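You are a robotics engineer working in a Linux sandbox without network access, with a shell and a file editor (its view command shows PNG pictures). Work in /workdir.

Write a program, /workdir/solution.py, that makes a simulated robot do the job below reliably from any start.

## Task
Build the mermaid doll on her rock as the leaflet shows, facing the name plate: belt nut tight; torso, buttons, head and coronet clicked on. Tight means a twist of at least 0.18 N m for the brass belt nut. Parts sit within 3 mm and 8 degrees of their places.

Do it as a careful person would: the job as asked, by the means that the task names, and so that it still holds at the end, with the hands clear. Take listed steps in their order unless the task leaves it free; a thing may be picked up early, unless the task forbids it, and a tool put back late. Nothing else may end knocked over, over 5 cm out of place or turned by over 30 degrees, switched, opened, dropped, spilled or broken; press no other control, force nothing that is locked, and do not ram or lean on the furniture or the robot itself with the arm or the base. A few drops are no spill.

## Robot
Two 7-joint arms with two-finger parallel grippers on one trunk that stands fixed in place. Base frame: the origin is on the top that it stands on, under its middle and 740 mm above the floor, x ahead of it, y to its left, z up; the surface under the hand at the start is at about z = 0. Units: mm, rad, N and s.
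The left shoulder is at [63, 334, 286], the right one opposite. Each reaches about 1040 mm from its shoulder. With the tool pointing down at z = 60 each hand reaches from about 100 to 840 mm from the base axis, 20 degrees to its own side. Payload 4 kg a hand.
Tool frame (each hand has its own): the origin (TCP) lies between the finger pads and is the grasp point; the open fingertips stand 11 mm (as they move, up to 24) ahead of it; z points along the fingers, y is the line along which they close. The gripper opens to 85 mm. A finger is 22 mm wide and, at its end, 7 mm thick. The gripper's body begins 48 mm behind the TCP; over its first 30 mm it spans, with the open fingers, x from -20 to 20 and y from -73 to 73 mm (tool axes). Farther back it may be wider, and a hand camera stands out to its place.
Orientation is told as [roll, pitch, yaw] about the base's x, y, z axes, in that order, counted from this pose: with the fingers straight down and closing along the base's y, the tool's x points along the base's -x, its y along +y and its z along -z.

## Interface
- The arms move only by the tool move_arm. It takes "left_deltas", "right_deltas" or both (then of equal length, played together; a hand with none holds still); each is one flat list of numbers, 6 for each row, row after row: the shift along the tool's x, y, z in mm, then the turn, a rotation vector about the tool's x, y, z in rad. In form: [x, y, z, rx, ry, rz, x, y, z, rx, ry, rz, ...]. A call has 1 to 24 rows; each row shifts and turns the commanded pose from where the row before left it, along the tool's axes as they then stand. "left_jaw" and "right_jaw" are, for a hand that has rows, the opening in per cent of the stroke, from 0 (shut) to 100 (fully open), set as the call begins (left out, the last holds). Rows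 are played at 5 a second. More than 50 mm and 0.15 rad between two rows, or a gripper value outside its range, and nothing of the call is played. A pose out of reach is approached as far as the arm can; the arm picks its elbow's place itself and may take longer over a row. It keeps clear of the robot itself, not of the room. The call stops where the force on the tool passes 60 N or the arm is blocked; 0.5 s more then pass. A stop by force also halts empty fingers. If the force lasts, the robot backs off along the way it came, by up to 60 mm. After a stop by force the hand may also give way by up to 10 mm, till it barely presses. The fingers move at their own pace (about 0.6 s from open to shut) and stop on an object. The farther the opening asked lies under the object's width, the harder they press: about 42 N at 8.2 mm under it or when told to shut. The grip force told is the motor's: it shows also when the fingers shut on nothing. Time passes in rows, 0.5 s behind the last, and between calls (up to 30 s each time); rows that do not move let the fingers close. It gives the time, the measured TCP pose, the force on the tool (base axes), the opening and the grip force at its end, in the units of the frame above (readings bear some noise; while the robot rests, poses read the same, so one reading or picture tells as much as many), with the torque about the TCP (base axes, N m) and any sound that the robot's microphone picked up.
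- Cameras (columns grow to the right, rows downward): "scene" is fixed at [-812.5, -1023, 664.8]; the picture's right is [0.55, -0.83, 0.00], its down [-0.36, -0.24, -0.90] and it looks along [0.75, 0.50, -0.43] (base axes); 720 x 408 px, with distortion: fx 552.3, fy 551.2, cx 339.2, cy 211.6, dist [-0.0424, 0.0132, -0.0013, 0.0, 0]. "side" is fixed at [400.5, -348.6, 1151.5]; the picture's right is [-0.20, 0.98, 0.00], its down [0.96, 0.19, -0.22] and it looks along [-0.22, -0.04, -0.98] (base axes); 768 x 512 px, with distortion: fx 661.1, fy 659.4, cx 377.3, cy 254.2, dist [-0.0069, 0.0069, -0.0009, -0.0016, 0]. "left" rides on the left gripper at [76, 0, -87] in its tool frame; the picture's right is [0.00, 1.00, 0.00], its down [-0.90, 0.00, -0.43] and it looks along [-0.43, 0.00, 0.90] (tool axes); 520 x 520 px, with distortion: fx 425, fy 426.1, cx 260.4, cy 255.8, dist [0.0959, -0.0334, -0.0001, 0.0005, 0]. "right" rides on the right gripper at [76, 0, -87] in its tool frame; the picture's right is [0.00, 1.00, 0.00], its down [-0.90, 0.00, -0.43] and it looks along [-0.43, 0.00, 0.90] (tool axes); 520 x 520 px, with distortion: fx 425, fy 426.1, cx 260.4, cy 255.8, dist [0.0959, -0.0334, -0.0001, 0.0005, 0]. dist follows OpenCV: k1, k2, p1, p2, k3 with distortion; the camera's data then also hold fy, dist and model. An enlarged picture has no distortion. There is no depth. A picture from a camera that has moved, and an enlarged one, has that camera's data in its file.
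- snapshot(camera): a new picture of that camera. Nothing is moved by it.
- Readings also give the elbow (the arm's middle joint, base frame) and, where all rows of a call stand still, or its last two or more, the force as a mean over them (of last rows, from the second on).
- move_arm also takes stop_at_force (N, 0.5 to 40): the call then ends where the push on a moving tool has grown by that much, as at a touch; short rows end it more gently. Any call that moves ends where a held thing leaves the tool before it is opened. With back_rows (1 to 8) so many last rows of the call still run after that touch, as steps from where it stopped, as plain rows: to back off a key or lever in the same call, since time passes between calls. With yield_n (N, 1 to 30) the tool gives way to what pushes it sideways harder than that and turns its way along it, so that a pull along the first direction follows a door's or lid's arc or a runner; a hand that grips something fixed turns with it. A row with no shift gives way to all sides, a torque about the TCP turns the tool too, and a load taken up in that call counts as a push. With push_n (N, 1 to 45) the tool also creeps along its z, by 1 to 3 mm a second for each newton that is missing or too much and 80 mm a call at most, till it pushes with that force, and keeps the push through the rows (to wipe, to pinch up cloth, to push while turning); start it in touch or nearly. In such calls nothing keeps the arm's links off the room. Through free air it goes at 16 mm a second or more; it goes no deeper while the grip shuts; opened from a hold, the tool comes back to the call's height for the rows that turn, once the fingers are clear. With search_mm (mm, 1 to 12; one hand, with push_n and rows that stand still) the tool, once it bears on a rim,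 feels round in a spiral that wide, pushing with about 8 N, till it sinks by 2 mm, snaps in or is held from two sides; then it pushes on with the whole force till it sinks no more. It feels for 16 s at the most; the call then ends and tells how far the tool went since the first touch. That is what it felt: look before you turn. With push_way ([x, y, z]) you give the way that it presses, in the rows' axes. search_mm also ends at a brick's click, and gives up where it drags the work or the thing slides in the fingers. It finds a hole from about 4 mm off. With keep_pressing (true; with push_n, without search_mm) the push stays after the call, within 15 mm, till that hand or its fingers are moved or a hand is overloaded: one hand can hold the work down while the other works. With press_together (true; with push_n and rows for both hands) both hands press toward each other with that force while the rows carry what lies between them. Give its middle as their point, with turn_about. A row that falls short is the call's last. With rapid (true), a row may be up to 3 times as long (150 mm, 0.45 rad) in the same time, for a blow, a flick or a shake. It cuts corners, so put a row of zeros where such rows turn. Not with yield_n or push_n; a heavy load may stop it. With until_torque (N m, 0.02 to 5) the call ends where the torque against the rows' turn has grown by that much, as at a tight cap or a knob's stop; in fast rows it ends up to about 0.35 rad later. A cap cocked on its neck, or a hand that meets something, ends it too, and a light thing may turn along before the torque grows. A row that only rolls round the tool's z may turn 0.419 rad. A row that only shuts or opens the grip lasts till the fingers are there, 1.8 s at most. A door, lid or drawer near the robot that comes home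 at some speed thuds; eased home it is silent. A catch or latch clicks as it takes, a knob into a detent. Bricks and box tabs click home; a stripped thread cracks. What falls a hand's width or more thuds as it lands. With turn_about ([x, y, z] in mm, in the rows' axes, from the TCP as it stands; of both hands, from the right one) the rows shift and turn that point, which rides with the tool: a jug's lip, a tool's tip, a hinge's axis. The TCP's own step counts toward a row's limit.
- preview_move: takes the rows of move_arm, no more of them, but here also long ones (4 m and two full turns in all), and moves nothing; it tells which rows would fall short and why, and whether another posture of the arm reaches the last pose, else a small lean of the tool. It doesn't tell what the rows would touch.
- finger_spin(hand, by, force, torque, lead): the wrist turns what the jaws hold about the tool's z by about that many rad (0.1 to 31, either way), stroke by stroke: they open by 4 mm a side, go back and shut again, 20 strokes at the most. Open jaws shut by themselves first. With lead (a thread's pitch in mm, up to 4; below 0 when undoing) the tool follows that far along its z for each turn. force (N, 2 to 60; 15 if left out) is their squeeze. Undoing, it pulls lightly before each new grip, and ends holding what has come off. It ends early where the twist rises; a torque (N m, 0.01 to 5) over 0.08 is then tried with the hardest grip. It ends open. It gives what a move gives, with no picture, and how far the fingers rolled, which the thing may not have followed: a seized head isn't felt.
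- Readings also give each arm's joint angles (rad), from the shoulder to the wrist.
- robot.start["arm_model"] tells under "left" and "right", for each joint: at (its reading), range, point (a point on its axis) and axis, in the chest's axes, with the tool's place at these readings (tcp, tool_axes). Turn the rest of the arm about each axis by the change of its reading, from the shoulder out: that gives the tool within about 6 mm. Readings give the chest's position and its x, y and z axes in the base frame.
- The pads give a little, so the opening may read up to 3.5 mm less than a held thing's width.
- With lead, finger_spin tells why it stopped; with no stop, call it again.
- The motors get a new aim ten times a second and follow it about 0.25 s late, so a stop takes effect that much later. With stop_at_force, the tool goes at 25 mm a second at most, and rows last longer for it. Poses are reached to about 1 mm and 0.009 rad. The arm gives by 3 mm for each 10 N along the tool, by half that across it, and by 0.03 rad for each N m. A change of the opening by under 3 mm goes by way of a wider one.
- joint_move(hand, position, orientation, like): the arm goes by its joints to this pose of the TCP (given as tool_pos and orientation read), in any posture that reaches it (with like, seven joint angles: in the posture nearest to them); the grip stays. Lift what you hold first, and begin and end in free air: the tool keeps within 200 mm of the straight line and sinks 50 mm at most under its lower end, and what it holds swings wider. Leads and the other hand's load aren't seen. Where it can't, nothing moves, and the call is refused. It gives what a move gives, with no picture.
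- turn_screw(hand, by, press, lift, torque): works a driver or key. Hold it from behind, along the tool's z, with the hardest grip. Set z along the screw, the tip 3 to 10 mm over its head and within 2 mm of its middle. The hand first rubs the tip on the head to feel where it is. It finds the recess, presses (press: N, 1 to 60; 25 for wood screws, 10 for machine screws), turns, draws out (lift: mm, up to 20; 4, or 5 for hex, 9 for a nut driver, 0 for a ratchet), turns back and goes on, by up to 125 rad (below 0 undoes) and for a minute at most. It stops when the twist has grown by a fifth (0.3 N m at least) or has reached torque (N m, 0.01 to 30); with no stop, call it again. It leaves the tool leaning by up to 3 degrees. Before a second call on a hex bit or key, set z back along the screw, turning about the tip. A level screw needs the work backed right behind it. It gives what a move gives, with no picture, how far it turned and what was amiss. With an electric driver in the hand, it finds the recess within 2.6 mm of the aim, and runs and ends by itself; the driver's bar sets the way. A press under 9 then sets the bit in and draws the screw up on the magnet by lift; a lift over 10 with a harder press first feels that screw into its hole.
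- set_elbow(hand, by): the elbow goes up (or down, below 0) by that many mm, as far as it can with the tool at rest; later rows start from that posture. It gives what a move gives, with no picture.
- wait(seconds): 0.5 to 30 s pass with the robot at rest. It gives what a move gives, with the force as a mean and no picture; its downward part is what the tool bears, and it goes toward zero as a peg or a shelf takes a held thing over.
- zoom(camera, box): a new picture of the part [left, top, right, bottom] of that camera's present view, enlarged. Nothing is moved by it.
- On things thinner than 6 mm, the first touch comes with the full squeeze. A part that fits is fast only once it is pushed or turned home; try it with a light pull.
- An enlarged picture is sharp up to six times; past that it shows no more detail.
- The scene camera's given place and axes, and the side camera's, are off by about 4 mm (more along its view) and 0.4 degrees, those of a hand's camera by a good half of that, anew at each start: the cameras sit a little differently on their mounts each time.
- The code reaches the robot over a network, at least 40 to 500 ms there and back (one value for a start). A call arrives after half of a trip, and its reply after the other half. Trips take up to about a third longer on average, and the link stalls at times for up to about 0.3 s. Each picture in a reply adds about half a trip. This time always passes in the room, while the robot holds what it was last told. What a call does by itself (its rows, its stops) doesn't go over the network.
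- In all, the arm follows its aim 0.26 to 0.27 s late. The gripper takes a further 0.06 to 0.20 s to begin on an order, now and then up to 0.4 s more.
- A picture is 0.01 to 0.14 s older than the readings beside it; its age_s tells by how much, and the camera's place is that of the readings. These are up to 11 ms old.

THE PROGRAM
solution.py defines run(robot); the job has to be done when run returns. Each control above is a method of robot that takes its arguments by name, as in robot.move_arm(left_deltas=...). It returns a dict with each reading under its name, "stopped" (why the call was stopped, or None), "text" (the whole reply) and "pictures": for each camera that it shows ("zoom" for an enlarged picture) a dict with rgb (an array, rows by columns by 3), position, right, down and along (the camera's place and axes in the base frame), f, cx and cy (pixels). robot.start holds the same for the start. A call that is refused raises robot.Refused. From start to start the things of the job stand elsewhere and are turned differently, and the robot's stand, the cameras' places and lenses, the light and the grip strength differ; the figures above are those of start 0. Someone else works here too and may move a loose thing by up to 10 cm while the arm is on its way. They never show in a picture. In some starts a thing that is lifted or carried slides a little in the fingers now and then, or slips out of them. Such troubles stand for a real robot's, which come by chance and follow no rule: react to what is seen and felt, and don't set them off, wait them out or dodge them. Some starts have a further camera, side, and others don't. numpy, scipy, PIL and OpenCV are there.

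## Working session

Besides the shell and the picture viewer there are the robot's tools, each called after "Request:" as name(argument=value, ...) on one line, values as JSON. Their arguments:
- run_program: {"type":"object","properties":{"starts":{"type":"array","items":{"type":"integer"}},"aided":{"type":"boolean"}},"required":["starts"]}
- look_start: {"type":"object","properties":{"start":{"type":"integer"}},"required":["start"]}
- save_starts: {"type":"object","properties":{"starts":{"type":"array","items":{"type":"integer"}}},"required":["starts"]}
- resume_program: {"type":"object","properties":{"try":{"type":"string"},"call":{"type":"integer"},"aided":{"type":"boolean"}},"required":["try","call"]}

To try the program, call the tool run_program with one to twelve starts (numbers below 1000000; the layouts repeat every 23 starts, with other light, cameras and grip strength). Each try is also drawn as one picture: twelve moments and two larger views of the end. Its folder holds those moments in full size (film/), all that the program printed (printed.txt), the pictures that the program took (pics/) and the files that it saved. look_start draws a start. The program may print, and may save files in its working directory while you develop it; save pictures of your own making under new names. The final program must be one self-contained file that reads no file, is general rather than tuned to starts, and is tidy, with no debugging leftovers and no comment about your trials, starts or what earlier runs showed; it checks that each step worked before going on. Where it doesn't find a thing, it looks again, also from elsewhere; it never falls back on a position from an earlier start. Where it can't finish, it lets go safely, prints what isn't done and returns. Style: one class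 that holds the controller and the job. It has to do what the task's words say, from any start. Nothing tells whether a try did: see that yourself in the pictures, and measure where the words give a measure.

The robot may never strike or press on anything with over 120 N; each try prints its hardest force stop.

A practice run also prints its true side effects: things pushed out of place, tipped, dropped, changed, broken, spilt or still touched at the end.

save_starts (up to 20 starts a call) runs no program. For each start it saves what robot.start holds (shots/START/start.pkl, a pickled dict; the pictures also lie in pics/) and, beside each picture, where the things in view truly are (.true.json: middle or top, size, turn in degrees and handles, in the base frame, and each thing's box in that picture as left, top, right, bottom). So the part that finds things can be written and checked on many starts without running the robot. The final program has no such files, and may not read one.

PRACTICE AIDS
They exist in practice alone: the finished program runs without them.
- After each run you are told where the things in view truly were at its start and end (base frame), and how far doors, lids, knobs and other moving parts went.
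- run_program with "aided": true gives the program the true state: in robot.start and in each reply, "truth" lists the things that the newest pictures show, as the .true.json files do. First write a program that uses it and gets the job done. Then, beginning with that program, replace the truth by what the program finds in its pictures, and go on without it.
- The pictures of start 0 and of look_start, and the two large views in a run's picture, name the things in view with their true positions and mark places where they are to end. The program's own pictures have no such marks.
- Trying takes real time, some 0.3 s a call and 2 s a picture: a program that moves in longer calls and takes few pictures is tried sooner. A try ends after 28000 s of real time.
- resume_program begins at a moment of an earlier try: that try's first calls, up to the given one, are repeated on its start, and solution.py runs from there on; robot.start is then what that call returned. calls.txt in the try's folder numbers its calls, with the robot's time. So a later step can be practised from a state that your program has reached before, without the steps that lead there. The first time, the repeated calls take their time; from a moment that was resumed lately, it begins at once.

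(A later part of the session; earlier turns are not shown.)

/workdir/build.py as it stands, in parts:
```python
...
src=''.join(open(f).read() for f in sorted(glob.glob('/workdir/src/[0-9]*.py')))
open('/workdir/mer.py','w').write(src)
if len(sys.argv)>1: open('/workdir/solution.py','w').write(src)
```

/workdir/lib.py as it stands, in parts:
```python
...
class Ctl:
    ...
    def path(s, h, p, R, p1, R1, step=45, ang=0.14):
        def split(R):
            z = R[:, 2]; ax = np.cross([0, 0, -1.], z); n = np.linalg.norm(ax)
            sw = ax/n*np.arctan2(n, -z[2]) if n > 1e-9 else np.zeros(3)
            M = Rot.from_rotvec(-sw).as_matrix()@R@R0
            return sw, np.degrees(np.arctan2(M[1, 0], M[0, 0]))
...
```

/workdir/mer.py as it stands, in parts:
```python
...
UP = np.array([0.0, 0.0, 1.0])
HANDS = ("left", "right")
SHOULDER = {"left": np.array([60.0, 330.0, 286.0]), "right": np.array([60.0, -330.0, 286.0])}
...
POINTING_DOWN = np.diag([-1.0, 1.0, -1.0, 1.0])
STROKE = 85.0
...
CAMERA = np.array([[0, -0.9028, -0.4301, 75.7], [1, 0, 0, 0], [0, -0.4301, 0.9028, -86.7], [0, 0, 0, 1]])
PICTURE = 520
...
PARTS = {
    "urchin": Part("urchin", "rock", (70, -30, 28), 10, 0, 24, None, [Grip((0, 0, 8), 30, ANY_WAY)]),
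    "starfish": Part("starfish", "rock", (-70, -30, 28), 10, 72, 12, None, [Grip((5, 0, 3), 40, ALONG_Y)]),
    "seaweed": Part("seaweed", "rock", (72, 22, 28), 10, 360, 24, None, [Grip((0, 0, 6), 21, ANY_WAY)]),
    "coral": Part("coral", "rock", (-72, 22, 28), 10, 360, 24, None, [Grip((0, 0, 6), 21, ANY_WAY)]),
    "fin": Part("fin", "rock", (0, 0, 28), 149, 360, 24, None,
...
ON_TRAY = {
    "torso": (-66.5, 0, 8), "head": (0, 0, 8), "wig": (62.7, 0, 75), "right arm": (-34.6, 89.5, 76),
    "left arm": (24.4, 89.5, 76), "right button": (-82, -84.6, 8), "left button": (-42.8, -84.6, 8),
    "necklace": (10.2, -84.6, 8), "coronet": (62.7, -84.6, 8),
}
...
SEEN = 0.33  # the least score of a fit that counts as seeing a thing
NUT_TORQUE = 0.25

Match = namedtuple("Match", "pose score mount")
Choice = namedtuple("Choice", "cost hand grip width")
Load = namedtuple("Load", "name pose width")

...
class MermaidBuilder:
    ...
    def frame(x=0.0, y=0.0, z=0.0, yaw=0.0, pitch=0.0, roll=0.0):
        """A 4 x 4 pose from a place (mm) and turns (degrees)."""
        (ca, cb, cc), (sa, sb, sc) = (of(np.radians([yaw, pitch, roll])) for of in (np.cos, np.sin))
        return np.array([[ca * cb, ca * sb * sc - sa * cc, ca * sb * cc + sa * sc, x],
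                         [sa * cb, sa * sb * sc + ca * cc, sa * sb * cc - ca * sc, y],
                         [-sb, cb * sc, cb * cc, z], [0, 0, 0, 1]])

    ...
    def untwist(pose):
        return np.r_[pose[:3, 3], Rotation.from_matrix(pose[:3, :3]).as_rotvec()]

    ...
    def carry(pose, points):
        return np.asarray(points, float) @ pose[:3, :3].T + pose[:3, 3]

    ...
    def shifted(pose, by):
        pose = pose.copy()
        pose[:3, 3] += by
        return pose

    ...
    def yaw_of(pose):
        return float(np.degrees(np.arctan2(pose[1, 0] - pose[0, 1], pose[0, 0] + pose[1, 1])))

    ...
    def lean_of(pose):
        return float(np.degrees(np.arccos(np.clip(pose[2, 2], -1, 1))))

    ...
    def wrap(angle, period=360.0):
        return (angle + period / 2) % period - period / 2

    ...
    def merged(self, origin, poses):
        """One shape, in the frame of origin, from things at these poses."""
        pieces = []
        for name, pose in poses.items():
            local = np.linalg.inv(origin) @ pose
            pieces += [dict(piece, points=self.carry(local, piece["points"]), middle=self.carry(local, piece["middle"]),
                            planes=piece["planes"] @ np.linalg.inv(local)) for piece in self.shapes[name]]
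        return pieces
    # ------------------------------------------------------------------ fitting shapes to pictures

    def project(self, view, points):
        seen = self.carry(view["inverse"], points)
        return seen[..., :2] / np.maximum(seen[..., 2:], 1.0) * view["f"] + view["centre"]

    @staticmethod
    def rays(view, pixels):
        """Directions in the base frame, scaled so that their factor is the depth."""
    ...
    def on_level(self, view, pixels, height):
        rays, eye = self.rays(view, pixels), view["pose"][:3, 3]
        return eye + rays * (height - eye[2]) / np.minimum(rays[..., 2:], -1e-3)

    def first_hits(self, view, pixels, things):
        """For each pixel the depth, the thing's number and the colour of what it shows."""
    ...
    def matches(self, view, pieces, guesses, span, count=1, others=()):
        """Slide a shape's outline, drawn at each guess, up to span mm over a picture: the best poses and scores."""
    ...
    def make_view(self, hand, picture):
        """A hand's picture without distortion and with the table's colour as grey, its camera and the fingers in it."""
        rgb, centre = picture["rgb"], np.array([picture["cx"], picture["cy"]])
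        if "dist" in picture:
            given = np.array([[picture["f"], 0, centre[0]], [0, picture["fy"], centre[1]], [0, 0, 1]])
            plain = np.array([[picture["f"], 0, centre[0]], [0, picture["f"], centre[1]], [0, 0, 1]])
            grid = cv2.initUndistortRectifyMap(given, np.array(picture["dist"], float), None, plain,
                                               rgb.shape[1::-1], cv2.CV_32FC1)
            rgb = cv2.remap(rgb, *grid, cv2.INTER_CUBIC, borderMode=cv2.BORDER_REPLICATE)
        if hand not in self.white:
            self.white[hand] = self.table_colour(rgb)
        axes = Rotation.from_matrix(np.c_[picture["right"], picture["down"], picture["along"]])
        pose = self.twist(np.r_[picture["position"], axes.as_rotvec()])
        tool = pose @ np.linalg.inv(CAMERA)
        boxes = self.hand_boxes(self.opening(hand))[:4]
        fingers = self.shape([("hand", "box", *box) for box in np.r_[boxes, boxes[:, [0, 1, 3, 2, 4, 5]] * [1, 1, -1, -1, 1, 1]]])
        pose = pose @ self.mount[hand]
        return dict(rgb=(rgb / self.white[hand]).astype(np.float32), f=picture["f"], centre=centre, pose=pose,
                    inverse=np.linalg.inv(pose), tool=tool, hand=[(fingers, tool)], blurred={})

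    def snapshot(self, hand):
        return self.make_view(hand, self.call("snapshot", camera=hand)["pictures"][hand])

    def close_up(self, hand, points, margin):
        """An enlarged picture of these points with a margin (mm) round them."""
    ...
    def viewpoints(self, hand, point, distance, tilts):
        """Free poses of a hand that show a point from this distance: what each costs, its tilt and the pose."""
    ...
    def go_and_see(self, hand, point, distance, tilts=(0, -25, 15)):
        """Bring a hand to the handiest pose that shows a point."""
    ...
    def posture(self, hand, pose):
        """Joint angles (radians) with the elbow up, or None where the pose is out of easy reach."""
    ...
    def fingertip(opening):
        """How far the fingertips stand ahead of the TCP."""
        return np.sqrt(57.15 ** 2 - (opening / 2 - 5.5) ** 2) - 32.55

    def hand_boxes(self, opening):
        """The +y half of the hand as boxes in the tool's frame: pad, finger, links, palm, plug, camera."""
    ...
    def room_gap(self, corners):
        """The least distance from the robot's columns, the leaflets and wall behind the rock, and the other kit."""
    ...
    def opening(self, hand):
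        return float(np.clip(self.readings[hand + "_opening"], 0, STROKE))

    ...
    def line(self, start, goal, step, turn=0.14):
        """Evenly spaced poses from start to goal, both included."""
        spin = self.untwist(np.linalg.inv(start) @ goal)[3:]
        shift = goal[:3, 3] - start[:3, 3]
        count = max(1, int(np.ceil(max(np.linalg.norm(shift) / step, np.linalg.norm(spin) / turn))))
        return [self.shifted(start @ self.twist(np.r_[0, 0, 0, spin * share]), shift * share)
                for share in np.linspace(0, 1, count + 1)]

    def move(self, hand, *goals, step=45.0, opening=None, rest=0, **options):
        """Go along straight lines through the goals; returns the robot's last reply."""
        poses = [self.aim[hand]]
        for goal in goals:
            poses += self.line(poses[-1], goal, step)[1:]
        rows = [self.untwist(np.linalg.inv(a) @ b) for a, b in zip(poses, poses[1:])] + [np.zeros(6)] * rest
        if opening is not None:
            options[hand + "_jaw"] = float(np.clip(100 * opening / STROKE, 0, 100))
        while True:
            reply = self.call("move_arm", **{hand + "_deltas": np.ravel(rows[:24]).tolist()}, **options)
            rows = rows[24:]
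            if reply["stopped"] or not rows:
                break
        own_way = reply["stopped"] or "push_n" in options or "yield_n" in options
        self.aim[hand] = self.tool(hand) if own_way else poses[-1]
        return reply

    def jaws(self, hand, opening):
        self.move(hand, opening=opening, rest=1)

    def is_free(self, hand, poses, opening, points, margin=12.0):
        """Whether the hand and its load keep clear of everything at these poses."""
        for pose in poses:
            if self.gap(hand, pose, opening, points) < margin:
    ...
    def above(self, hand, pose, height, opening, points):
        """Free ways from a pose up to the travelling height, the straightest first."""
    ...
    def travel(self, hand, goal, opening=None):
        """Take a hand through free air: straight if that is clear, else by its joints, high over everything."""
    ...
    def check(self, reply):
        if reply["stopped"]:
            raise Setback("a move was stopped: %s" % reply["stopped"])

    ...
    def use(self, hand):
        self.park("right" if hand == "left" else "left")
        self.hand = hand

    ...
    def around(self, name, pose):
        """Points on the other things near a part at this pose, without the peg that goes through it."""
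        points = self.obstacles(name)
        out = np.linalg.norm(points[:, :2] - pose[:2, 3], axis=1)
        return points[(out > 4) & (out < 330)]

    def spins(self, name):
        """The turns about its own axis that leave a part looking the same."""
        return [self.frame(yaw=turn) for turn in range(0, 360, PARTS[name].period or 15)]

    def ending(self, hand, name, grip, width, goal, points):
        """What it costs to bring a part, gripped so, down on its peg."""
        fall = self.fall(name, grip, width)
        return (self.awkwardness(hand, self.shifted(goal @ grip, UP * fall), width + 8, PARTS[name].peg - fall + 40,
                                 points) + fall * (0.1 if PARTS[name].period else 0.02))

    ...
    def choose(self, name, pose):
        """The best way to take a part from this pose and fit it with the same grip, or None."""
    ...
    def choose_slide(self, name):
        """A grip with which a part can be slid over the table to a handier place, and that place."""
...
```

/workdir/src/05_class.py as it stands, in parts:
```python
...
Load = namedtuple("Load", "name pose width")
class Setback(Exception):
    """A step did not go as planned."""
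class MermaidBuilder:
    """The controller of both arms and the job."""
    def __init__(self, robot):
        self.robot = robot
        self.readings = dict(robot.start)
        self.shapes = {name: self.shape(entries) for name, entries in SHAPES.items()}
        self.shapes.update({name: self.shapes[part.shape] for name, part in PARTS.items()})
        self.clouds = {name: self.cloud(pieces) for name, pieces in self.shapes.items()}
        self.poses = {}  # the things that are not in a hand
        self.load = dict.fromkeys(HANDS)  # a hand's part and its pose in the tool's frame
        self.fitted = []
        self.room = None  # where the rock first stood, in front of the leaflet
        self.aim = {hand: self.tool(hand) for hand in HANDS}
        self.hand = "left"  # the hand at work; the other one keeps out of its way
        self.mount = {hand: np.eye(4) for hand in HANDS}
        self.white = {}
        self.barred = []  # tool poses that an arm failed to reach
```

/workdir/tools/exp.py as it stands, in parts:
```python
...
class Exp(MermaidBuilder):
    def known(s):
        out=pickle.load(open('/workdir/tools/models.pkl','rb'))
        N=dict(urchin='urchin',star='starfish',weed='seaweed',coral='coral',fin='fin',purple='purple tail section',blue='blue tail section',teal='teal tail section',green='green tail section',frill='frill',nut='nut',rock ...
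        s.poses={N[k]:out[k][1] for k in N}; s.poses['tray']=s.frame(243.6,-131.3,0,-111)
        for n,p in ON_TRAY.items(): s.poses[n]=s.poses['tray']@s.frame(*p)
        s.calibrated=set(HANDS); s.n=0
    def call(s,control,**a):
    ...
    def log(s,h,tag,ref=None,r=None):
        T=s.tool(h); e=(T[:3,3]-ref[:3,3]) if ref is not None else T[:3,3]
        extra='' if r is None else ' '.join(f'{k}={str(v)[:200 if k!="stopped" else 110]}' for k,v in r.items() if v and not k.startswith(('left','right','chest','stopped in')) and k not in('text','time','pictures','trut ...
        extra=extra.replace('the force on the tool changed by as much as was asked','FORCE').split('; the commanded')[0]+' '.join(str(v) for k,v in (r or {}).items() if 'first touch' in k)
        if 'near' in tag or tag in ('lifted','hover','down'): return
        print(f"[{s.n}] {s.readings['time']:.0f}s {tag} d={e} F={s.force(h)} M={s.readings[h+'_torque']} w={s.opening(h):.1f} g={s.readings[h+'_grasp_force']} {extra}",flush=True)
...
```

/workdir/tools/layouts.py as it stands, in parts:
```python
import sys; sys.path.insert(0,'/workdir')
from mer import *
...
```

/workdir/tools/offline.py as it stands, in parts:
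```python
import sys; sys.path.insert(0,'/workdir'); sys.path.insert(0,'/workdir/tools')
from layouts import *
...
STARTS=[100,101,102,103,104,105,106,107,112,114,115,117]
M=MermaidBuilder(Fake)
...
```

```bash
cd /workdir; python3 - <<'E'
s=open('src/25_look.py').read()
s=s.replace('''tool=tool, hand=[(fingers, tool)], blurred={})''','''tool=tool, side=hand, hand=[(fingers, tool)], blurred={})''')
s=s.replace('''        boxes = self.hand_boxes(self.opening(hand))[:4]
        fingers = self.shape([("hand", "box", *box) for box in np.r_[boxes, boxes[:, [0, 1, 3, 2, 4, 5]] * [1, 1, -1, -1, 1, 1]]])
''','''        fingers = self.shape([("hand", "box", *box * [1, 1, side, side, 1, 1])
                              for box in self.hand_boxes(self.opening(hand))[:4] for side in (1, -1)])
''')
s+='''
    def company(self, view, *without):
        """The shapes and poses of the known things in a view."""
        poses, load, found = dict(self.poses), self.load[view["side"]], []
        if load:
            poses[load.name] = view["tool"] @ load.pose
        for name, pose in poses.items():
            pixels = self.project(view, self.carry(pose, self.clouds[name]))
            if name not in without and (pixels.max(0) > -20).all() and (pixels.min(0) < PICTURE + 20).all():
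                found.append((self.shapes[name], pose))
        return found

    def middle(self, name, pose):
        return self.carry(pose, (self.clouds[name].min(0) + self.clouds[name].max(0)) / 2)

    def turned(self, pose, turn):
        """A pose turned about the vertical through its origin."""
        return self.shifted(self.frame(yaw=turn) @ self.shifted(pose, -pose[:3, 3]), pose[:3, 3])

    def upright(self, pose):
        return self.frame(*pose[:3, 3], self.yaw_of(pose))

    @staticmethod
    def best(matches):
        return max(matches, key=lambda match: match.score)
'''
open('src/25_look.py','w').write(s)
s=open('src/40_moves.py').read()
s=s.replace('''        """Go along straight lines through the goals; returns the robot's last reply."""
        poses = [self.aim[hand]]
        for goal in goals:
            poses += self.line(poses[-1], goal, step)[1:]
''','''        """Go along straight lines through the goals, in rows of one length or one for each goal."""
        poses = [self.aim[hand]]
        for goal, length in zip(goals, np.broadcast_to(step, len(goals))):
            poses += self.line(poses[-1], goal, length)[1:]
''')
s=s.replace('''        own_way = reply["stopped"] or "push_n" in options or "yield_n" in options
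        self.aim[hand] = self.tool(hand) if own_way else poses[-1]
''','''        self.aim[hand] = self.tool(hand) if reply["stopped"] else poses[-1]
''')
s=s.replace('''        self.move(hand, opening=opening, rest=1)
''','''        self.move(hand, opening=opening, rest=1)

    def rise(self, hand, by, **options):
        return self.move(hand, self.shifted(self.aim[hand], UP * by), **options)
''')
open('src/40_moves.py','w').write(s)
s=open('src/05_class.py').read()
s=s.replace("        self.fitted = []\n","        self.missing = {}  # where things were last seen\n        self.fitted = []\n")
open('src/05_class.py','w').write(s)
E
cat > src/60_find.py <<'E'

    # ------------------------------------------------------------------ finding things

    def turns(self, name, step):
        period = PARTS[name].period if name in PARTS else 180 if name == "boulder" else 360
        return range(0, period or 1, step)

    def spot(self, view, name, level=0.0):
        """Guesses, the best first, of where a thing stands in a picture from above."""
        under = self.on_level(view, view["centre"] - [0, 30], level)
        guesses = [self.frame(*under, turn) for turn in self.turns(name, 12)]
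        found = []
        for match in self.matches(view, self.shapes[name], guesses, np.inf, 5):
            place = match.pose[:3, 3]
            pixels = self.project(view, self.carry(match.pose, self.clouds[name][::7]))
            shown = ((pixels > 0) & (pixels < PICTURE)).all(1) & (self.first_hits(view, pixels, view["hand"])[1] < 0)
            taken = any(np.linalg.norm(pose[:3, 3] - place) < 12 for pose in self.poses.values())
            if match.score > 0.15 and shown.mean() > 0.8 and self.room_gap(place[None]) > 0 and not taken:
                found.append(match.pose)
        return found[:3]

    def examine(self, hand, name, guess, doubt, turns):
        """Measure a standing thing that is within doubt (mm) of a guess, turned by about one of the turns."""
        view = self.close_up(hand, self.carry(guess, self.clouds[name]), doubt + 5)
        shape, others = self.shapes[name], self.company(view, name)
        starts = [match.pose for match in self.matches(view, shape, [self.turned(guess, turn) for turn in turns],
                                                       doubt, 3, others)] if doubt > 4 else []
        lean = 3 if guess[2, 3] > 50 else 0
        spread = (3, 3, 0.2 * lean, lean, lean, 6 if len(self.turns(name, 1)) > 1 else 0)
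        reach = max(3, np.ptp(self.clouds[name], axis=0).max() / 20)
        return self.best(self.fit([view], shape, start, spread, reach, others, self.frame(*start[:3, 3]))
                         for start in [guess] + starts), view

    def recognise_rock(self, hand, view):
        """Find the rock by its outline, and tell its front from its back by the pins and what stands on it."""
        before = self.missing.get("rock", np.eye(4))
        doll = {name: self.missing[name] for name in self.fitted}
        shape = self.merged(before, dict(doll, rock=before))
        for guess in self.spot(view, "boulder"):
            rough, close = self.examine(hand, "boulder", guess, 20, (-8, -4, 0, 4, 8))
            match = self.best(self.fit([close], shape, self.turned(rough.pose, back + turn), (3, 3, 0, 0, 0, 3), 5,
                                       self.company(close)) for back in (0, 180) for turn in (-5, 0, 5))
            if match.score > SEEN:
                self.poses["rock"] = match.pose
                self.poses.update({name: match.pose @ np.linalg.inv(before) @ pose for name, pose in doll.items()})
                return

    def recognise_tray(self, hand, view):
        """Find the tray by its outline and what is still on it, and with it those parts."""
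        names = [name for name in ON_TRAY if name not in self.fitted and name not in self.taken]
        layout = {name: self.frame(*ON_TRAY[name]) for name in names}
        shape = self.merged(np.eye(4), dict(layout, tray=np.eye(4)))
        middle = self.frame(*self.middle("tray", np.eye(4))[:2])
        for guess in self.spot(view, "tray"):
            rough, close = self.examine(hand, "tray", guess, 20, (-8, -4, 0, 4, 8))
            match = self.best(self.fit([close], shape, rough.pose @ middle @ self.frame(yaw=turn) @ np.linalg.inv(middle),
                                       (3, 3, 0, 0, 0, 2), 6) for turn in (0, 180))
            if match.score > 0.6 * SEEN:
                self.poses["tray"] = match.pose
                self.poses.update({name: match.pose @ pose for name, pose in layout.items()})
                return

    def recognise(self, hand, view, name):
        if name == "rock":
            return self.recognise_rock(hand, view)
        if name == "tray":
            return self.recognise_tray(hand, view)
        for guess in self.spot(view, name):
            match, _ = self.examine(hand, name, guess, 16, self.turns(name, 12))
            if match.score > SEEN:
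                self.poses[name] = match.pose
                return

    def stations(self, names):
        """Places to look down on: where these things were last seen, round the rock, and along the table."""
        for name in names:
            if name in self.missing and name not in self.poses:
                yield self.missing[name][:2, 3], 420
        if self.room is not None:
            for across, back in ((-260, 0), (210, 0), (-280, 140), (-280, -130), (-120, -160), (120, -160), (280, 80)):
                yield self.carry(self.room, [across, back, 0])[:2], 520
        for x, y in itertools.product((280, 400, 160), (20, -350, 350, -700, 700)):
            yield (x, y), 520

    def search(self, *names):
        """Look down from one place after another until all these things are found."""
        for place, distance in self.stations(names):
            point = np.r_[place, 0]
            near = sorted(HANDS, key=lambda hand: np.linalg.norm(point - SHOULDER[hand]) + 200 * (hand != self.hand))
            hand = next((hand for hand in near if self.viewpoints(hand, point, distance, (-25, -10))), None)
            if hand is None:
                continue
            try:
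                self.go_and_see(hand, point, distance, (-25, -10))
            except Setback:
                continue
            view = self.snapshot(hand)
            for name in names:
                if name not in self.poses:
                    self.recognise(hand, view, name)
            if all(name in self.poses for name in names):
                return
        raise Setback("not found: %s" % ", ".join(name for name in names if name not in self.poses))

    def lose(self, *names):
        self.missing.update({name: self.poses.pop(name) for name in names if name in self.poses})

    def calibrate(self, hand):
        """Find how a camera sits on its mount from four views of the rock, or of parts within the hand's reach."""
        for name in [name for name in ("rock", *PARTS) if name in self.poses]:
            stands = [pose for cost, _, pose in self.viewpoints(hand, self.middle(name, self.poses[name]), 320, (0, -25))
                      if cost < 3]
            rolls = np.array([self.posture(hand, pose)[6] for pose in stands])
            if len(stands) > 12 and np.ptp(rolls) > 3.5:
                break
        else:
            return
        pose, views = self.poses[name], []
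        group = {name: pose} if name == "rock" else {
            other: at for other, at in self.poses.items() if other in PARTS and np.linalg.norm(at - pose) < 150}
        shape = self.merged(pose, group)
        self.use(hand)
        for roll in np.linspace(rolls.min(), rolls.max(), 4):
            self.travel(hand, stands[np.abs(rolls - roll).argmin()], STROKE)
            views.append(self.close_up(hand, self.carry(pose, np.vstack([piece["points"] for piece in shape])), 12))
        mount = self.mount[hand]
        for reach, turns in ((14, (0,)), (5, (-5, 0, 5, 175, 180, 185) if name == "rock" else (0,)), (2, (0,))):
            match = self.best(self.fit(views, shape, self.turned(pose, turn), (4, 4, 0, 0, 0, 3), reach,
                                       camera=(3, 3, 3, 0.2, 0.2, 0.2)) for turn in turns)
            pose, mount = match.pose, mount @ match.mount
            views = [dict(view, pose=view["pose"] @ match.mount) for view in views]
        if match.score < SEEN:
            self.lose(*group)
            raise Setback("the %s camera could not be calibrated" % hand)
        self.mount[hand] = mount
        if name == "rock":
            self.poses[name] = pose

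    def survey(self):
        """Find the rock, the tray and the loose parts, and calibrate both cameras."""
        if "rock" not in self.poses:
            self.search("rock")
        first = self.hand
        self.calibrate(first)
        self.room = self.poses["rock"]
        self.search("tray", *(name for name in PARTS if name not in ON_TRAY))
        self.calibrate("right" if first == "left" else "left")
E
cat > src/70_job.py <<'E'

    # ------------------------------------------------------------------ taking a part

    def see_load(self, hand, free=False):
        """Measure how a part lies between the fingers; returns the view."""
        name, held, width = self.load[hand]
        if self.opening(hand) < width - 5:
            raise Setback("the %s has slipped out" % name)
        view = self.close_up(hand, self.carry(self.tool(hand) @ held, self.clouds[name]), 8)
        pose, others = view["tool"] @ held, self.company(view, name)
        axes = view["tool"] @ self.frame(z=self.fingertip(width) - 5)
        turn = bool(PARTS[name].period)
        firm = (1, 0.5, 0.2, 1.5, 1.5, 4 * turn) if free else (0.4, 0.2, 0.1, 0.4, 0.7, turn)
        match, slid = (self.fit([view], self.shapes[name], pose, spread, reach, others, axes)
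                       for spread, reach in ((firm, 2), ((2, 0.4, 3, 1, 6, 3 * turn), 7)))
        if slid.score > match.score + 0.07:
            match = slid
        self.load[hand] = Load(name, np.linalg.inv(view["tool"]) @ match.pose, width)
        self.aim[hand] = view["tool"]
        return view

    def grasp(self, name, choice):
        """Come down on a part, looking on the way, and shut the fingers on it."""
        _, hand, grip, width = choice
        planned = self.poses[name]
        self.use(hand)
        self.travel(hand, self.shifted(self.upright(planned) @ grip, UP * 70), width + 12)
        for height, doubt in ((14, 12), (0, 3)):
            match, view = self.examine(hand, name, self.poses[name], doubt, (0, -10, 10)[:len(self.turns(name, 12))])
            if match.score < SEEN:
                self.lose(name, *["tray"] * (name in ON_TRAY and name not in self.taken))
                raise Setback("the %s is not where it was" % name)
            self.poses[name] = match.pose
            if np.linalg.norm(self.carry(match.pose - planned, self.clouds[name]), axis=1).mean() > 7:
                raise Setback("the %s has moved" % name)
            self.aim[hand] = view["tool"]
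            goal = self.shifted(self.upright(match.pose) @ grip, UP * height)
            level = self.shifted(goal, UP * max(view["tool"][2, 3] - goal[2, 3] - 8, 0))
            self.check(self.move(hand, level, goal, step=5 if height else 3, stop_at_force=7, rest=1))
        self.jaws(hand, 0)
        if abs(self.opening(hand) + 0.5 - width) > 3.5:
            raise Setback("the fingers did not shut on the %s" % name)
        held = np.linalg.inv(self.tool(hand)) @ self.poses.pop(name)
        self.load[hand] = Load(name, self.shifted(held, [0, -(held @ grip)[1, 3], 0]), width)
        self.taken.add(name)
        self.see_load(hand, free=True)

    def let_go(self, hand, rise):
        """Open the fingers a little and draw them up; returns where the part was let go."""
        name, held, width = self.load[hand]
        pose = self.tool(hand) @ held
        self.jaws(hand, self.opening(hand) + 8)
        self.load[hand] = None
        self.poses[name] = pose
        self.check(self.move(hand, *(self.shifted(self.aim[hand], UP * by) for by in (20, max(rise, 25))),
                             step=(6, 25)))
        return pose

    def slide(self, name):
        """Shift a part over the table, just clear of it, to where it is easier to take."""
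        choice, place = self.choose_slide(name)
        if choice is None:
            return
        shift, hand = place[:3, 3] - self.poses[name][:3, 3], choice.hand
        self.grasp(name, choice)
        start = self.aim[hand]
        self.check(self.move(hand, self.shifted(start, UP * 3), self.shifted(start, shift + UP * 3), step=(2, 5),
                             stop_at_force=8))
        self.rise(hand, -3.5, step=1, stop_at_force=3)
        pose = self.let_go(hand, 70)
        self.poses[name] = self.frame(*pose[:2, 3], 0, self.yaw_of(pose))

    def take(self, name):
        """Get a part into a hand, with a grip in which it can be fitted."""
        if name in ON_TRAY and name not in self.taken and "tray" not in self.poses:
            self.search("tray")
        if name not in self.poses:
            self.search(name)
        choice = self.choose(name, self.poses[name])
        if (choice is None or choice.cost > 36) and self.poses[name][2, 3] < 3:
            self.slide(name)
            choice = self.choose(name, self.poses[name])
        if choice is None:
            raise Setback("there is no free grip on the %s" % name)
        self.grasp(name, choice)
        hand, hang = choice.hand, -min(self.clouds[name][:, 2].min(), 0)
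        self.check(self.rise(hand, 18, step=3, stop_at_force=12))
        self.check(self.rise(hand, 55 + hang / 2, step=20))

    # ------------------------------------------------------------------ fitting a part

    def see_doll(self, hand, *without):
        """Measure where the rock now stands with all that is on it."""
        doll = {name: self.poses[name] for name in ("rock", *self.fitted)}
        points = np.vstack([self.carry(pose, self.clouds[name][::5]) for name, pose in doll.items()])
        view = self.close_up(hand, points, 3)
        rock, others = doll["rock"], self.company(view, *doll, *without)
        match = self.fit([view], self.merged(rock, doll), rock, (2, 2, 0, 0, 0, 1), 4, others)
        if match.score < SEEN:
            self.lose(*doll)
            raise Setback("the rock is not where it was")
        self.poses.update({name: match.pose @ np.linalg.inv(rock) @ pose for name, pose in doll.items()})

    def peg_of(self, name):
        """The pieces of its host's shape that a part goes over."""
        part = PARTS[name]
        return [piece for piece in self.shapes[part.host] if piece["colour"] in ("brass", "wood")
                and np.linalg.norm(piece["middle"][:2] - part.place[:2]) < 3]

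    def see_peg(self, hand, name):
        """Measure a part's host and then its peg alone."""
        part = PARTS[name]
        seat, host = self.seat(name), self.poses[part.host]
        view = self.close_up(hand, self.carry(seat, [[0, 0, max(part.peg - 45, -8)], [0, 0, part.peg]]), 38)
        others = self.company(view, part.host)
        if part.host != "rock":
            host = self.fit([view], self.shapes[part.host], host, (0.7, 0.7, 0, 0, 0, 1), 2, others).pose
        peg = self.peg_of(name)
        rest = [piece for piece in self.shapes[part.host] if all(piece is not other for other in peg)]
        self.poses[part.host] = self.fit([view], peg, host, (0.6, 0.6, 0, 0, 0, 0), 2, others + [(rest, host)]).pose

    def sight_height(self, name, tool):
        """How far above its seat a held part must be for the camera to see the tip of its peg."""
        seat, peg = self.seat(name), PARTS[name].peg
        eye = self.carry(tool, CAMERA[:3, 3])
        for height in range(peg + 30, peg + 110, 10):
            view = dict(pose=self.frame(*eye + UP * height), f=1.0, centre=np.zeros(2))
            view["pose"] = view["pose"] @ POINTING_DOWN
            view["inverse"] = np.linalg.inv(view["pose"])
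            pixels = self.project(view, self.carry(seat, [[0, 0, peg + 8]]))
            if self.first_hits(view, pixels, [(self.shapes[name], self.shifted(seat, UP * height))])[1][0] < 0:
                return height
        return peg + 70

    def lower(self, hand, goal, peg):
        """Look at a held part and bring it down to a goal until it touches; returns how far above it stays."""
        here = self.see_load(hand)["tool"]
        tool = goal @ np.linalg.inv(self.load[hand].pose)
        way = here[2, 3] - tool[2, 3]
        marks = [(way - 0.7, 1.5), (way - 7, 1.0), (peg - 30, 2.0), (6, 5.0)]
        marks = [(height, step) for k, (height, step) in enumerate(marks)
                 if 0 < height < min([way] + [mark[0] for mark in marks[:k]])] + [(-1, 1.5)]
        self.move(hand, *(self.shifted(tool, UP * height) for height, _ in marks), step=[step for _, step in marks],
                  stop_at_force=6)
        return self.tool(hand)[2, 3] - tool[2, 3]

    def insert(self, hand, goal, peg, enough):
        """Lower a part onto its peg; where it bears on the tip or a step, try again a little to one side."""
        centre, lowest, tries = np.zeros(3), peg, 0
        for _ in range(24):
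            offset = centre + PECKS[tries] * (1 if lowest > peg - 3 else 0.7)
            left = self.lower(hand, self.shifted(goal, offset), peg)
            if left < enough:
                return
            tries += 1
            if left < lowest - 3:
                centre, lowest, tries = offset, left, 0
            if tries == len(PECKS):
                break
            self.rise(hand, 2.5, step=2.5, rest=1)
        raise Setback("the %s does not go down on its peg" % self.load[hand].name)

    def press(self, hand):
        """Press down, harder each time, until there is a click."""
        for force in (14, 24, 36):
            if "click" in self.rise(hand, -force / 3 - 6, step=1.2, stop_at_force=force)["text"]:
                return True
        return False

    def tighten(self, hand):
        """Spin the nut down its thread until the twist rises."""
        for _ in range(5):
            reply = self.call("finger_spin", hand=hand, by=20, force=20, torque=NUT_TORQUE, lead=1)
            self.aim[hand] = self.tool(hand)
            if "twist" in (reply["stopped"] or ""):
                return True
        return False

    def put(self, hand):
        """Fit the part that a hand holds; returns how far it had to fall and whether it is fast."""
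        name, held, width = self.load[hand]
        part, grip = PARTS[name], np.linalg.inv(held)
        if "rock" not in self.poses:
            self.search("rock")
        points = self.around(name, self.seat(name))
        cost, _, spin = min((self.ending(hand, name, spin @ grip, width, self.seat(name), points) + 1.2 * np.linalg.norm(
            self.untwist(np.linalg.inv(self.aim[hand]) @ self.seat(name) @ spin @ grip)[3:]), k, spin)
            for k, spin in enumerate(self.spins(name)))
        if cost == np.inf:
            raise Setback("the %s can't be fitted with this grip" % name)
        fall, tool = self.fall(name, grip, width), self.seat(name) @ spin @ grip
        self.use(hand)
        self.travel(hand, self.shifted(tool, UP * self.sight_height(name, tool)))
        self.see_doll(hand)
        self.see_peg(hand, name)
        goal = self.seat(name) @ spin
        for height in (12, 3):
            self.see_load(hand)
            tool = self.shifted(goal, UP * (part.peg + height)) @ np.linalg.inv(self.load[hand].pose)
            level = self.shifted(tool, UP * max(self.aim[hand][2, 3] - tool[2, 3] - 4, 0))
            self.check(self.move(hand, level, tool, step=(5, 5 if height > 3 else 2), stop_at_force=7, rest=1))
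        enough = 9 if part.fixing == "thread" else min(4.5, 0.55 * part.peg) + min(fall, 10)
        self.insert(hand, self.shifted(goal, UP * fall), part.peg - fall, enough)
        fast = {"click": self.press, "thread": self.tighten}[part.fixing](hand) if part.fixing else True
        self.let_go(hand, part.peg - fall + 25)
        return fall, fast

    def inspect(self, hand, name, fall):
        """Measure a part on its peg: how far it stands above its seat, leans and is turned."""
        part = PARTS[name]
        seat = self.seat(name)
        self.poses[name] = seat
        self.go_and_see(hand, self.middle(name, seat), 190 + 0.6 * part.peg, (0, 15, -12, -25))
        self.see_doll(hand)
        seat = self.seat(name)
        view = self.close_up(hand, np.vstack([self.carry(self.shifted(seat, UP * height), self.clouds[name])
                                              for height in (0, fall)]), 10)
        others, spread = self.company(view, name), (0.5, 0.5, 3, 1.5, 1.5, 8 * bool(part.period))
        match = self.fit([view], self.shapes[name], seat, spread, 4, others)
        if match.score < 1.4 * SEEN:
            match = self.best([match] + [
                self.fit([view], self.shapes[name], self.shifted(self.turned(seat, turn), UP * height), spread, 4, others)
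                for height in range(0, fall + 12, 6) for turn in (0, -14, 14, -28, 28)[:len(self.turns(name, 72))]])
        self.poses[name] = match.pose
        if match.score < SEEN:
            self.lose(name)
            raise Setback("the %s is not on its peg" % name)
        turn = self.wrap(self.yaw_of(match.pose) - self.yaw_of(seat), part.period) if part.period else 0.0
        return match.pose[2, 3] - seat[2, 3], self.lean_of(match.pose), turn

    def add(self, name):
        """Take a part, fit it and check it."""
        if not self.load[self.hand]:
            self.take(name)
        hand = self.hand
        fall, fast = self.put(hand)
        height, lean, turn = self.inspect(hand, name, fall)
        pose = self.poses[name]
        self.poses[name] = self.frame(*pose[:2, 3], self.seat(name)[2, 3], self.yaw_of(pose))
        self.fitted.append(name)

    def recover(self):
        """After a setback, draw the hand up into free air and note a part that has left it."""
        hand, load = self.hand, self.load[self.hand]
        self.aim[hand] = self.tool(hand)
        if load and self.opening(hand) < load.width - 5:
            self.missing[load.name] = self.tool(hand) @ load.pose
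            self.load[hand] = None
        if not self.load[hand]:
            self.jaws(hand, min(self.opening(hand) + 9, STROKE))
        if self.aim[hand][2, 3] < 330:
            self.rise(hand, 70, step=5, stop_at_force=15)

    def attempt(self, step, *arguments):
        """Try a step several times; returns whether it was done."""
        for _ in range(6):
            try:
                step(*arguments)
                return True
            except Setback as setback:
                print("Setback: %s." % setback)
                self.recover()
        return False

    def build(self):
        if self.attempt(self.survey):
            for name in PARTS:
                if not self.attempt(self.add, name):
                    break
        for hand in HANDS:
            self.attempt(self.park, hand)
        left = [name for name in PARTS if name not in self.fitted]
        print("Not done: %s." % ", ".join(left) if left else "The mermaid is built.")


def run(robot):
    MermaidBuilder(robot).build()
E
python3 - <<'E'
s=open('/workdir/src/05_class.py').read()
s=s.replace("        self.fitted = []\n","        self.taken = set()  # the parts that have been in a hand\n        self.fitted = []\n")
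open('/workdir/src/05_class.py','w').write(s)
s=open('/workdir/src/04_parts.py').read()
s=s.replace("NUT_TORQUE = 0.25\n","""NUT_TORQUE = 0.25
# Where round its aim a part is tried that bears on the tip of its peg.
PECKS = [radius * np.array([np.cos(turn), np.sin(turn), 0]) for radius, count in ((0, 1), (1.4, 6), (2.6, 8))
         for turn in np.arange(count) * 2 * np.pi / count]
""")
open('/workdir/src/04_parts.py','w').write(s)
E
python3 build.py
cat > tools/devrun.py <<'E'
"""Development wrapper: logs to log.txt, keeps pictures and states."""
import os; os.environ['OMP_NUM_THREADS']=os.environ['OPENBLAS_NUM_THREADS']='1'
import sys; sys.path.insert(0,'/workdir'); sys.path.insert(0,'/workdir/tools')
import shutil,time,pickle,traceback,re,inspect
shutil.copy('/workdir/mer.py','mer_used.py'); sys.path.insert(0,os.getcwd())
from mer_used import *
import mer_used
cv2.setNumThreads(1)
np.set_printoptions(precision=1,suppress=True,linewidth=200)
STATE=('poses','load','missing','taken','fitted','room','aim','hand','mount','white','barred')
class Dev(MermaidBuilder):
    def __init__(s,robot):
        super().__init__(robot); s.n=0; s.k=0; s.t0=time.time(); s.f=open('log.txt','w'); os.makedirs('v',exist_ok=True); s.tag='survey'; s.truth={}
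        mer_used.print=lambda *a:(s.log(*a),print(*a) if not str(a[0]).startswith('Setback') else None)
    def log(s,*a): print('[%d %.0fs]'%(s.n,s.readings.get('time',0)),*a,file=s.f,flush=True)
    def call(s,control,**a):
        r=super().call(control,**a); s.n+=1; who=[f.function for f in inspect.stack(0)[1:5] if f.function not in('move','rise','call','check','jaws')][:1]
        for t in r.get('truth') or []: s.truth[t['name']]=t
        if control not in('zoom','snapshot'):
            ex={k:v for k,v in r.items() if v is not None and not k.startswith(('left_','right_','chest','stopped','left joints','right joints')) and k not in('text','time','pictures','truth')}
            st=(r.get('stopped') or '').replace('the force on the tool changed by as much as was asked','FORCE').split('; the commanded')[0]
            if st or ex or control=='finger_spin': s.log('  ',who,control,st[:160],ex or '','F',s.force(s.hand),'w %.1f z %.1f'%(s.opening(s.hand),s.tool(s.hand)[2,3]))
        return r
    def make_view(s,hand,picture):
        v=super().make_view(hand,picture); s.k+=1; v['k']=s.k
        d=dict(picture); d['rgb']=cv2.imencode('.jpg',picture['rgb'],[1,95])[1]
        pickle.dump(dict(hand=hand,picture=d,opening=s.opening(hand),tag=s.tag,state={k:getattr(s,k) for k in STATE}|{'load':{h:l and tuple(l) for h,l in s.load.items()}},truth=s.readings.get('truth')),open('v/%03d.pkl'%s.k,'wb'))
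        return v
    def fit(s,*a,**k):
        m=super().fit(*a,**k); s.last=m; s.scores=getattr(s,'scores',[])[-5:]+[m.score]; return m
    def d(s,a,b): 
        t=s.untwist(np.linalg.inv(s.upright(a))@b)-s.untwist(np.linalg.inv(s.upright(a))@a); return str(t*[1,1,1,57.3,57.3,57.3])
    def examine(s,hand,name,guess,doubt,turns):
        m,v=super().examine(hand,name,guess,doubt,turns); s.log(' examine #%d'%s.k,hand[0],name,'%.2f'%m.score,m.pose[:3,3],'%.0f'%s.yaw_of(m.pose),'d',s.d(guess,m.pose)); return m,v
    def recognise(s,hand,view,name):
        super().recognise(hand,view,name)
        if name in('rock','tray'): s.log(' recognise',name,name in s.poses,np.array(getattr(s,'scores',[]))*100)
    def calibrate(s,hand):
        super().calibrate(hand); s.log(' calibrate',hand,'%.2f'%s.last.score,s.untwist(s.mount[hand])*[1,1,1,1e3,1e3,1e3],s.poses['rock'][:2,3],'%.1f'%s.yaw_of(s.poses['rock']))
    def grasp(s,name,c):
        s.log(' grasp',name,c.hand,'cost %.0f tilt %.0f w %d'%(c.cost,np.degrees(np.arcsin(-(c.grip[2,0]))),c.width)); super().grasp(name,c)
    def see_load(s,hand,free=False):
        a=s.load[hand].pose; v=super().see_load(hand,free); b=s.load[hand].pose; T=v['tool']@b; n=s.load[hand].name
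        e=np.r_[(b-a)[:3,3],np.degrees(s.untwist(b@np.linalg.inv(a))[3:])]
        rel=(T[:3,3]-s.seat(n)[:3,3]) if PARTS[n].host in s.poses and not free else ''
        s.log(' load #%d'%s.k,'%.2f/%.2f'%tuple(s.scores[-2:]),e,'w %.1f'%s.opening(hand),'to seat',rel); return v
    def see_doll(s,hand,*w):
        a=s.poses['rock']
        try: super().see_doll(hand,*w)
        finally: s.log(' doll #%d %.2f'%(s.k,s.last.score),s.d(a,s.last.pose))
    def see_peg(s,hand,name):
        h=PARTS[name].host; a=s.poses[h]; super().see_peg(hand,name); s.log(' peg #%d'%s.k,np.array(s.scores[-2:])*100,s.d(a,s.poses[h]))
    def lower(s,hand,goal,peg):
        r=super().lower(hand,goal,peg); s.log(' lower left %.1f of %d'%(r,peg),'F',s.force(hand)); return r
    def press(s,hand):
        r=super().press(hand); s.log(' press',r); return r
    def inspect(s,hand,name,fall):
        try: r=super().inspect(hand,name,fall)
        except Setback: s.log(' inspect #%d'%s.k,np.array(s.scores)*100); raise
        s.log(' INSPECT #%d'%s.k,name,'%.2f'%max(s.scores[-1:]),'height %.1f lean %.1f turn %.1f'%r,'xy',(s.poses[name]-s.seat(name))[:2,3]); return r
    def add(s,name):
        s.tag=name; s.save(name); s.log('==',name,'real %.0f cpu %.0f'%(time.time()-s.t0,time.process_time())); super().add(name)
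    def save(s,tag):
        pickle.dump(({k:getattr(s,k) for k in STATE}|{'load':{h:l and tuple(l) for h,l in s.load.items()}},s.n),open('state_%s_%d.pkl'%(tag.replace(' ','_'),s.n),'wb'))
    def restore(s,path):
        st,s.n=pickle.load(open(path,'rb')); s.__dict__.update(st); s.load={h:l and Load(*l) for h,l in s.load.items()}
def go(robot,cls=Dev,limit=None):
    s=cls(robot)
    if limit:
        for n in list(PARTS)[limit:]: pass
    try: s.build()
    except Exception: s.log(traceback.format_exc()); print(traceback.format_exc()[-400:])
    s.log('END real %.0f cpu %.0f'%(time.time()-s.t0,time.process_time()))
E
cat > solution.py <<'E'
import sys; sys.path.insert(0,'/workdir/tools')
from devrun import *
def run(robot): go(robot)
E
cat > /tmp/t4.py <<'E'
import sys; sys.path.insert(0,'/workdir/tools')
from offline import *
np.set_printoptions(precision=2)
# offline dry run of recognise + calibrate with stored pictures
for s in STARTS:
    V,P=load(s); M.poses={}; M.missing={}; M.room=None
    for v in V[:5]:
        M.close_up=lambda *a:v
        if 'rock' not in M.poses: M.recognise(v['who'],v,'rock'); h=v['who']
    if 'rock' not in M.poses: print(s,'no rock'); continue
    r0=M.poses['rock']; C=[v for v in V[5:] if v['who']==h] or V[5:]; h=C[0]['who']; it=iter(C); M.close_up=lambda *a:next(it); M.travel=M.use=lambda *a:None
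    M.calibrate(h); M.room=M.poses['rock']
    for v in V[:5]:
        M.close_up=lambda *a:v
        for n in ['tray']+list(PARTS)[:11]:
            if n not in M.poses: M.recognise(v['who'],v,n)
    print(s,'%.0f'%M.yaw_of(r0),M.poses['rock'][:2,3],'%.1f'%M.yaw_of(M.poses['rock']),' '.join(n[:3]+(':?' if n not in P else ':-' if n not in M.poses else ':%.0f'%np.linalg.norm((M.poses[n]-P[n])[:2,3])+('/%.0f'%M.wrap(M.yaw_of(M.poses[n])-M.yaw_of(P[n]),72 if n=='starfish' else 360) if len(M.turns(n,12))>1 else '')) for n in ['tray']+list(PARTS)[:11]),flush=True)
E
time python3 /tmp/t4.py
```

```text
100 -99 [ 207.93 -464.74] -98.9 tra:6/-1 urc:- sta:5/0 sea:- cor:8/-1 fin:8/-1 pur:5 blu:8 tea:8 gre:7 fri:9 nut:8
101 -99 [279.16 101.73] -99.0 tra:28/89 urc:660 sta:5/-1 sea:5/-3 cor:5/1 fin:4/1 pur:4 blu:5 tea:5 gre:5 fri:5 nut:4
102 -99 [278.22 101.57] -99.0 tra:3/-0 urc:- sta:5/0 sea:4/-2 cor:5/1 fin:5/-1 pur:5 blu:4 tea:4 gre:4 fri:5 nut:5
103 -99 [278.59 101.21] -98.9 tra:4/0 urc:- sta:2/-0 sea:2/9 cor:2/-0 fin:3/2 pur:2 blu:4 tea:3 gre:4 fri:3 nut:2
104 -99 [278.62 101.07] -98.9 tra:5/0 urc:- sta:3/0 sea:3/-5 cor:4/1 fin:4/2 pur:4 blu:5 tea:4 gre:4 fri:7 nut:5
105 -99 [278.89 101.74] -99.0 tra:4/0 urc:- sta:3/-0 sea:2/-4 cor:2/2 fin:2/-1 pur:2 blu:4 tea:4 gre:4 fri:4 nut:4
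106 -99 [278.97 101.6 ] -99.1 tra:2/-1 urc:- sta:2/-0 sea:1/-6 cor:2/1 fin:3/-1 pur:2 blu:1 tea:2 gre:2 fri:2 nut:1
107 -99 [278.87 101.69] -99.0 tra:0/0 urc:- sta:1/-0 sea:2/-5 cor:1/1 fin:1/2 pur:1 blu:1 tea:1 gre:1 fri:1 nut:0
112 -99 [ 207.96 -464.75] -98.9 tra:2/0 urc:- sta:2/-0 sea:2/-8 cor:4/-0 fin:3/2 pur:2 blu:2 tea:2 gre:3 fri:3 nut:3
114 -99 [ 208.87 -464.63] -99.1 tra:0/0 urc:- sta:2/1 sea:2/-6 cor:1/1 fin:2/1 pur:2 blu:1 tea:1 gre:1 fri:4 nut:2
115 -99 [ 208.56 -465.16] -98.9 tra:5/0 urc:- sta:6/-0 sea:5/-10 cor:5/1 fin:6/1 pur:7 blu:8 tea:6 gre:6 fri:10 nut:6
117 -99 [ 207.83 -465.29] -98.6 tra:2/0 urc:- sta:8/-2 sea:7/-1 cor:5/1 fin:3/1 pur:7 blu:2 tea:8 gre:2 fri:3 nut:3
real	5m56.380s
user	5m53.091s
sys	0m0.989s
```

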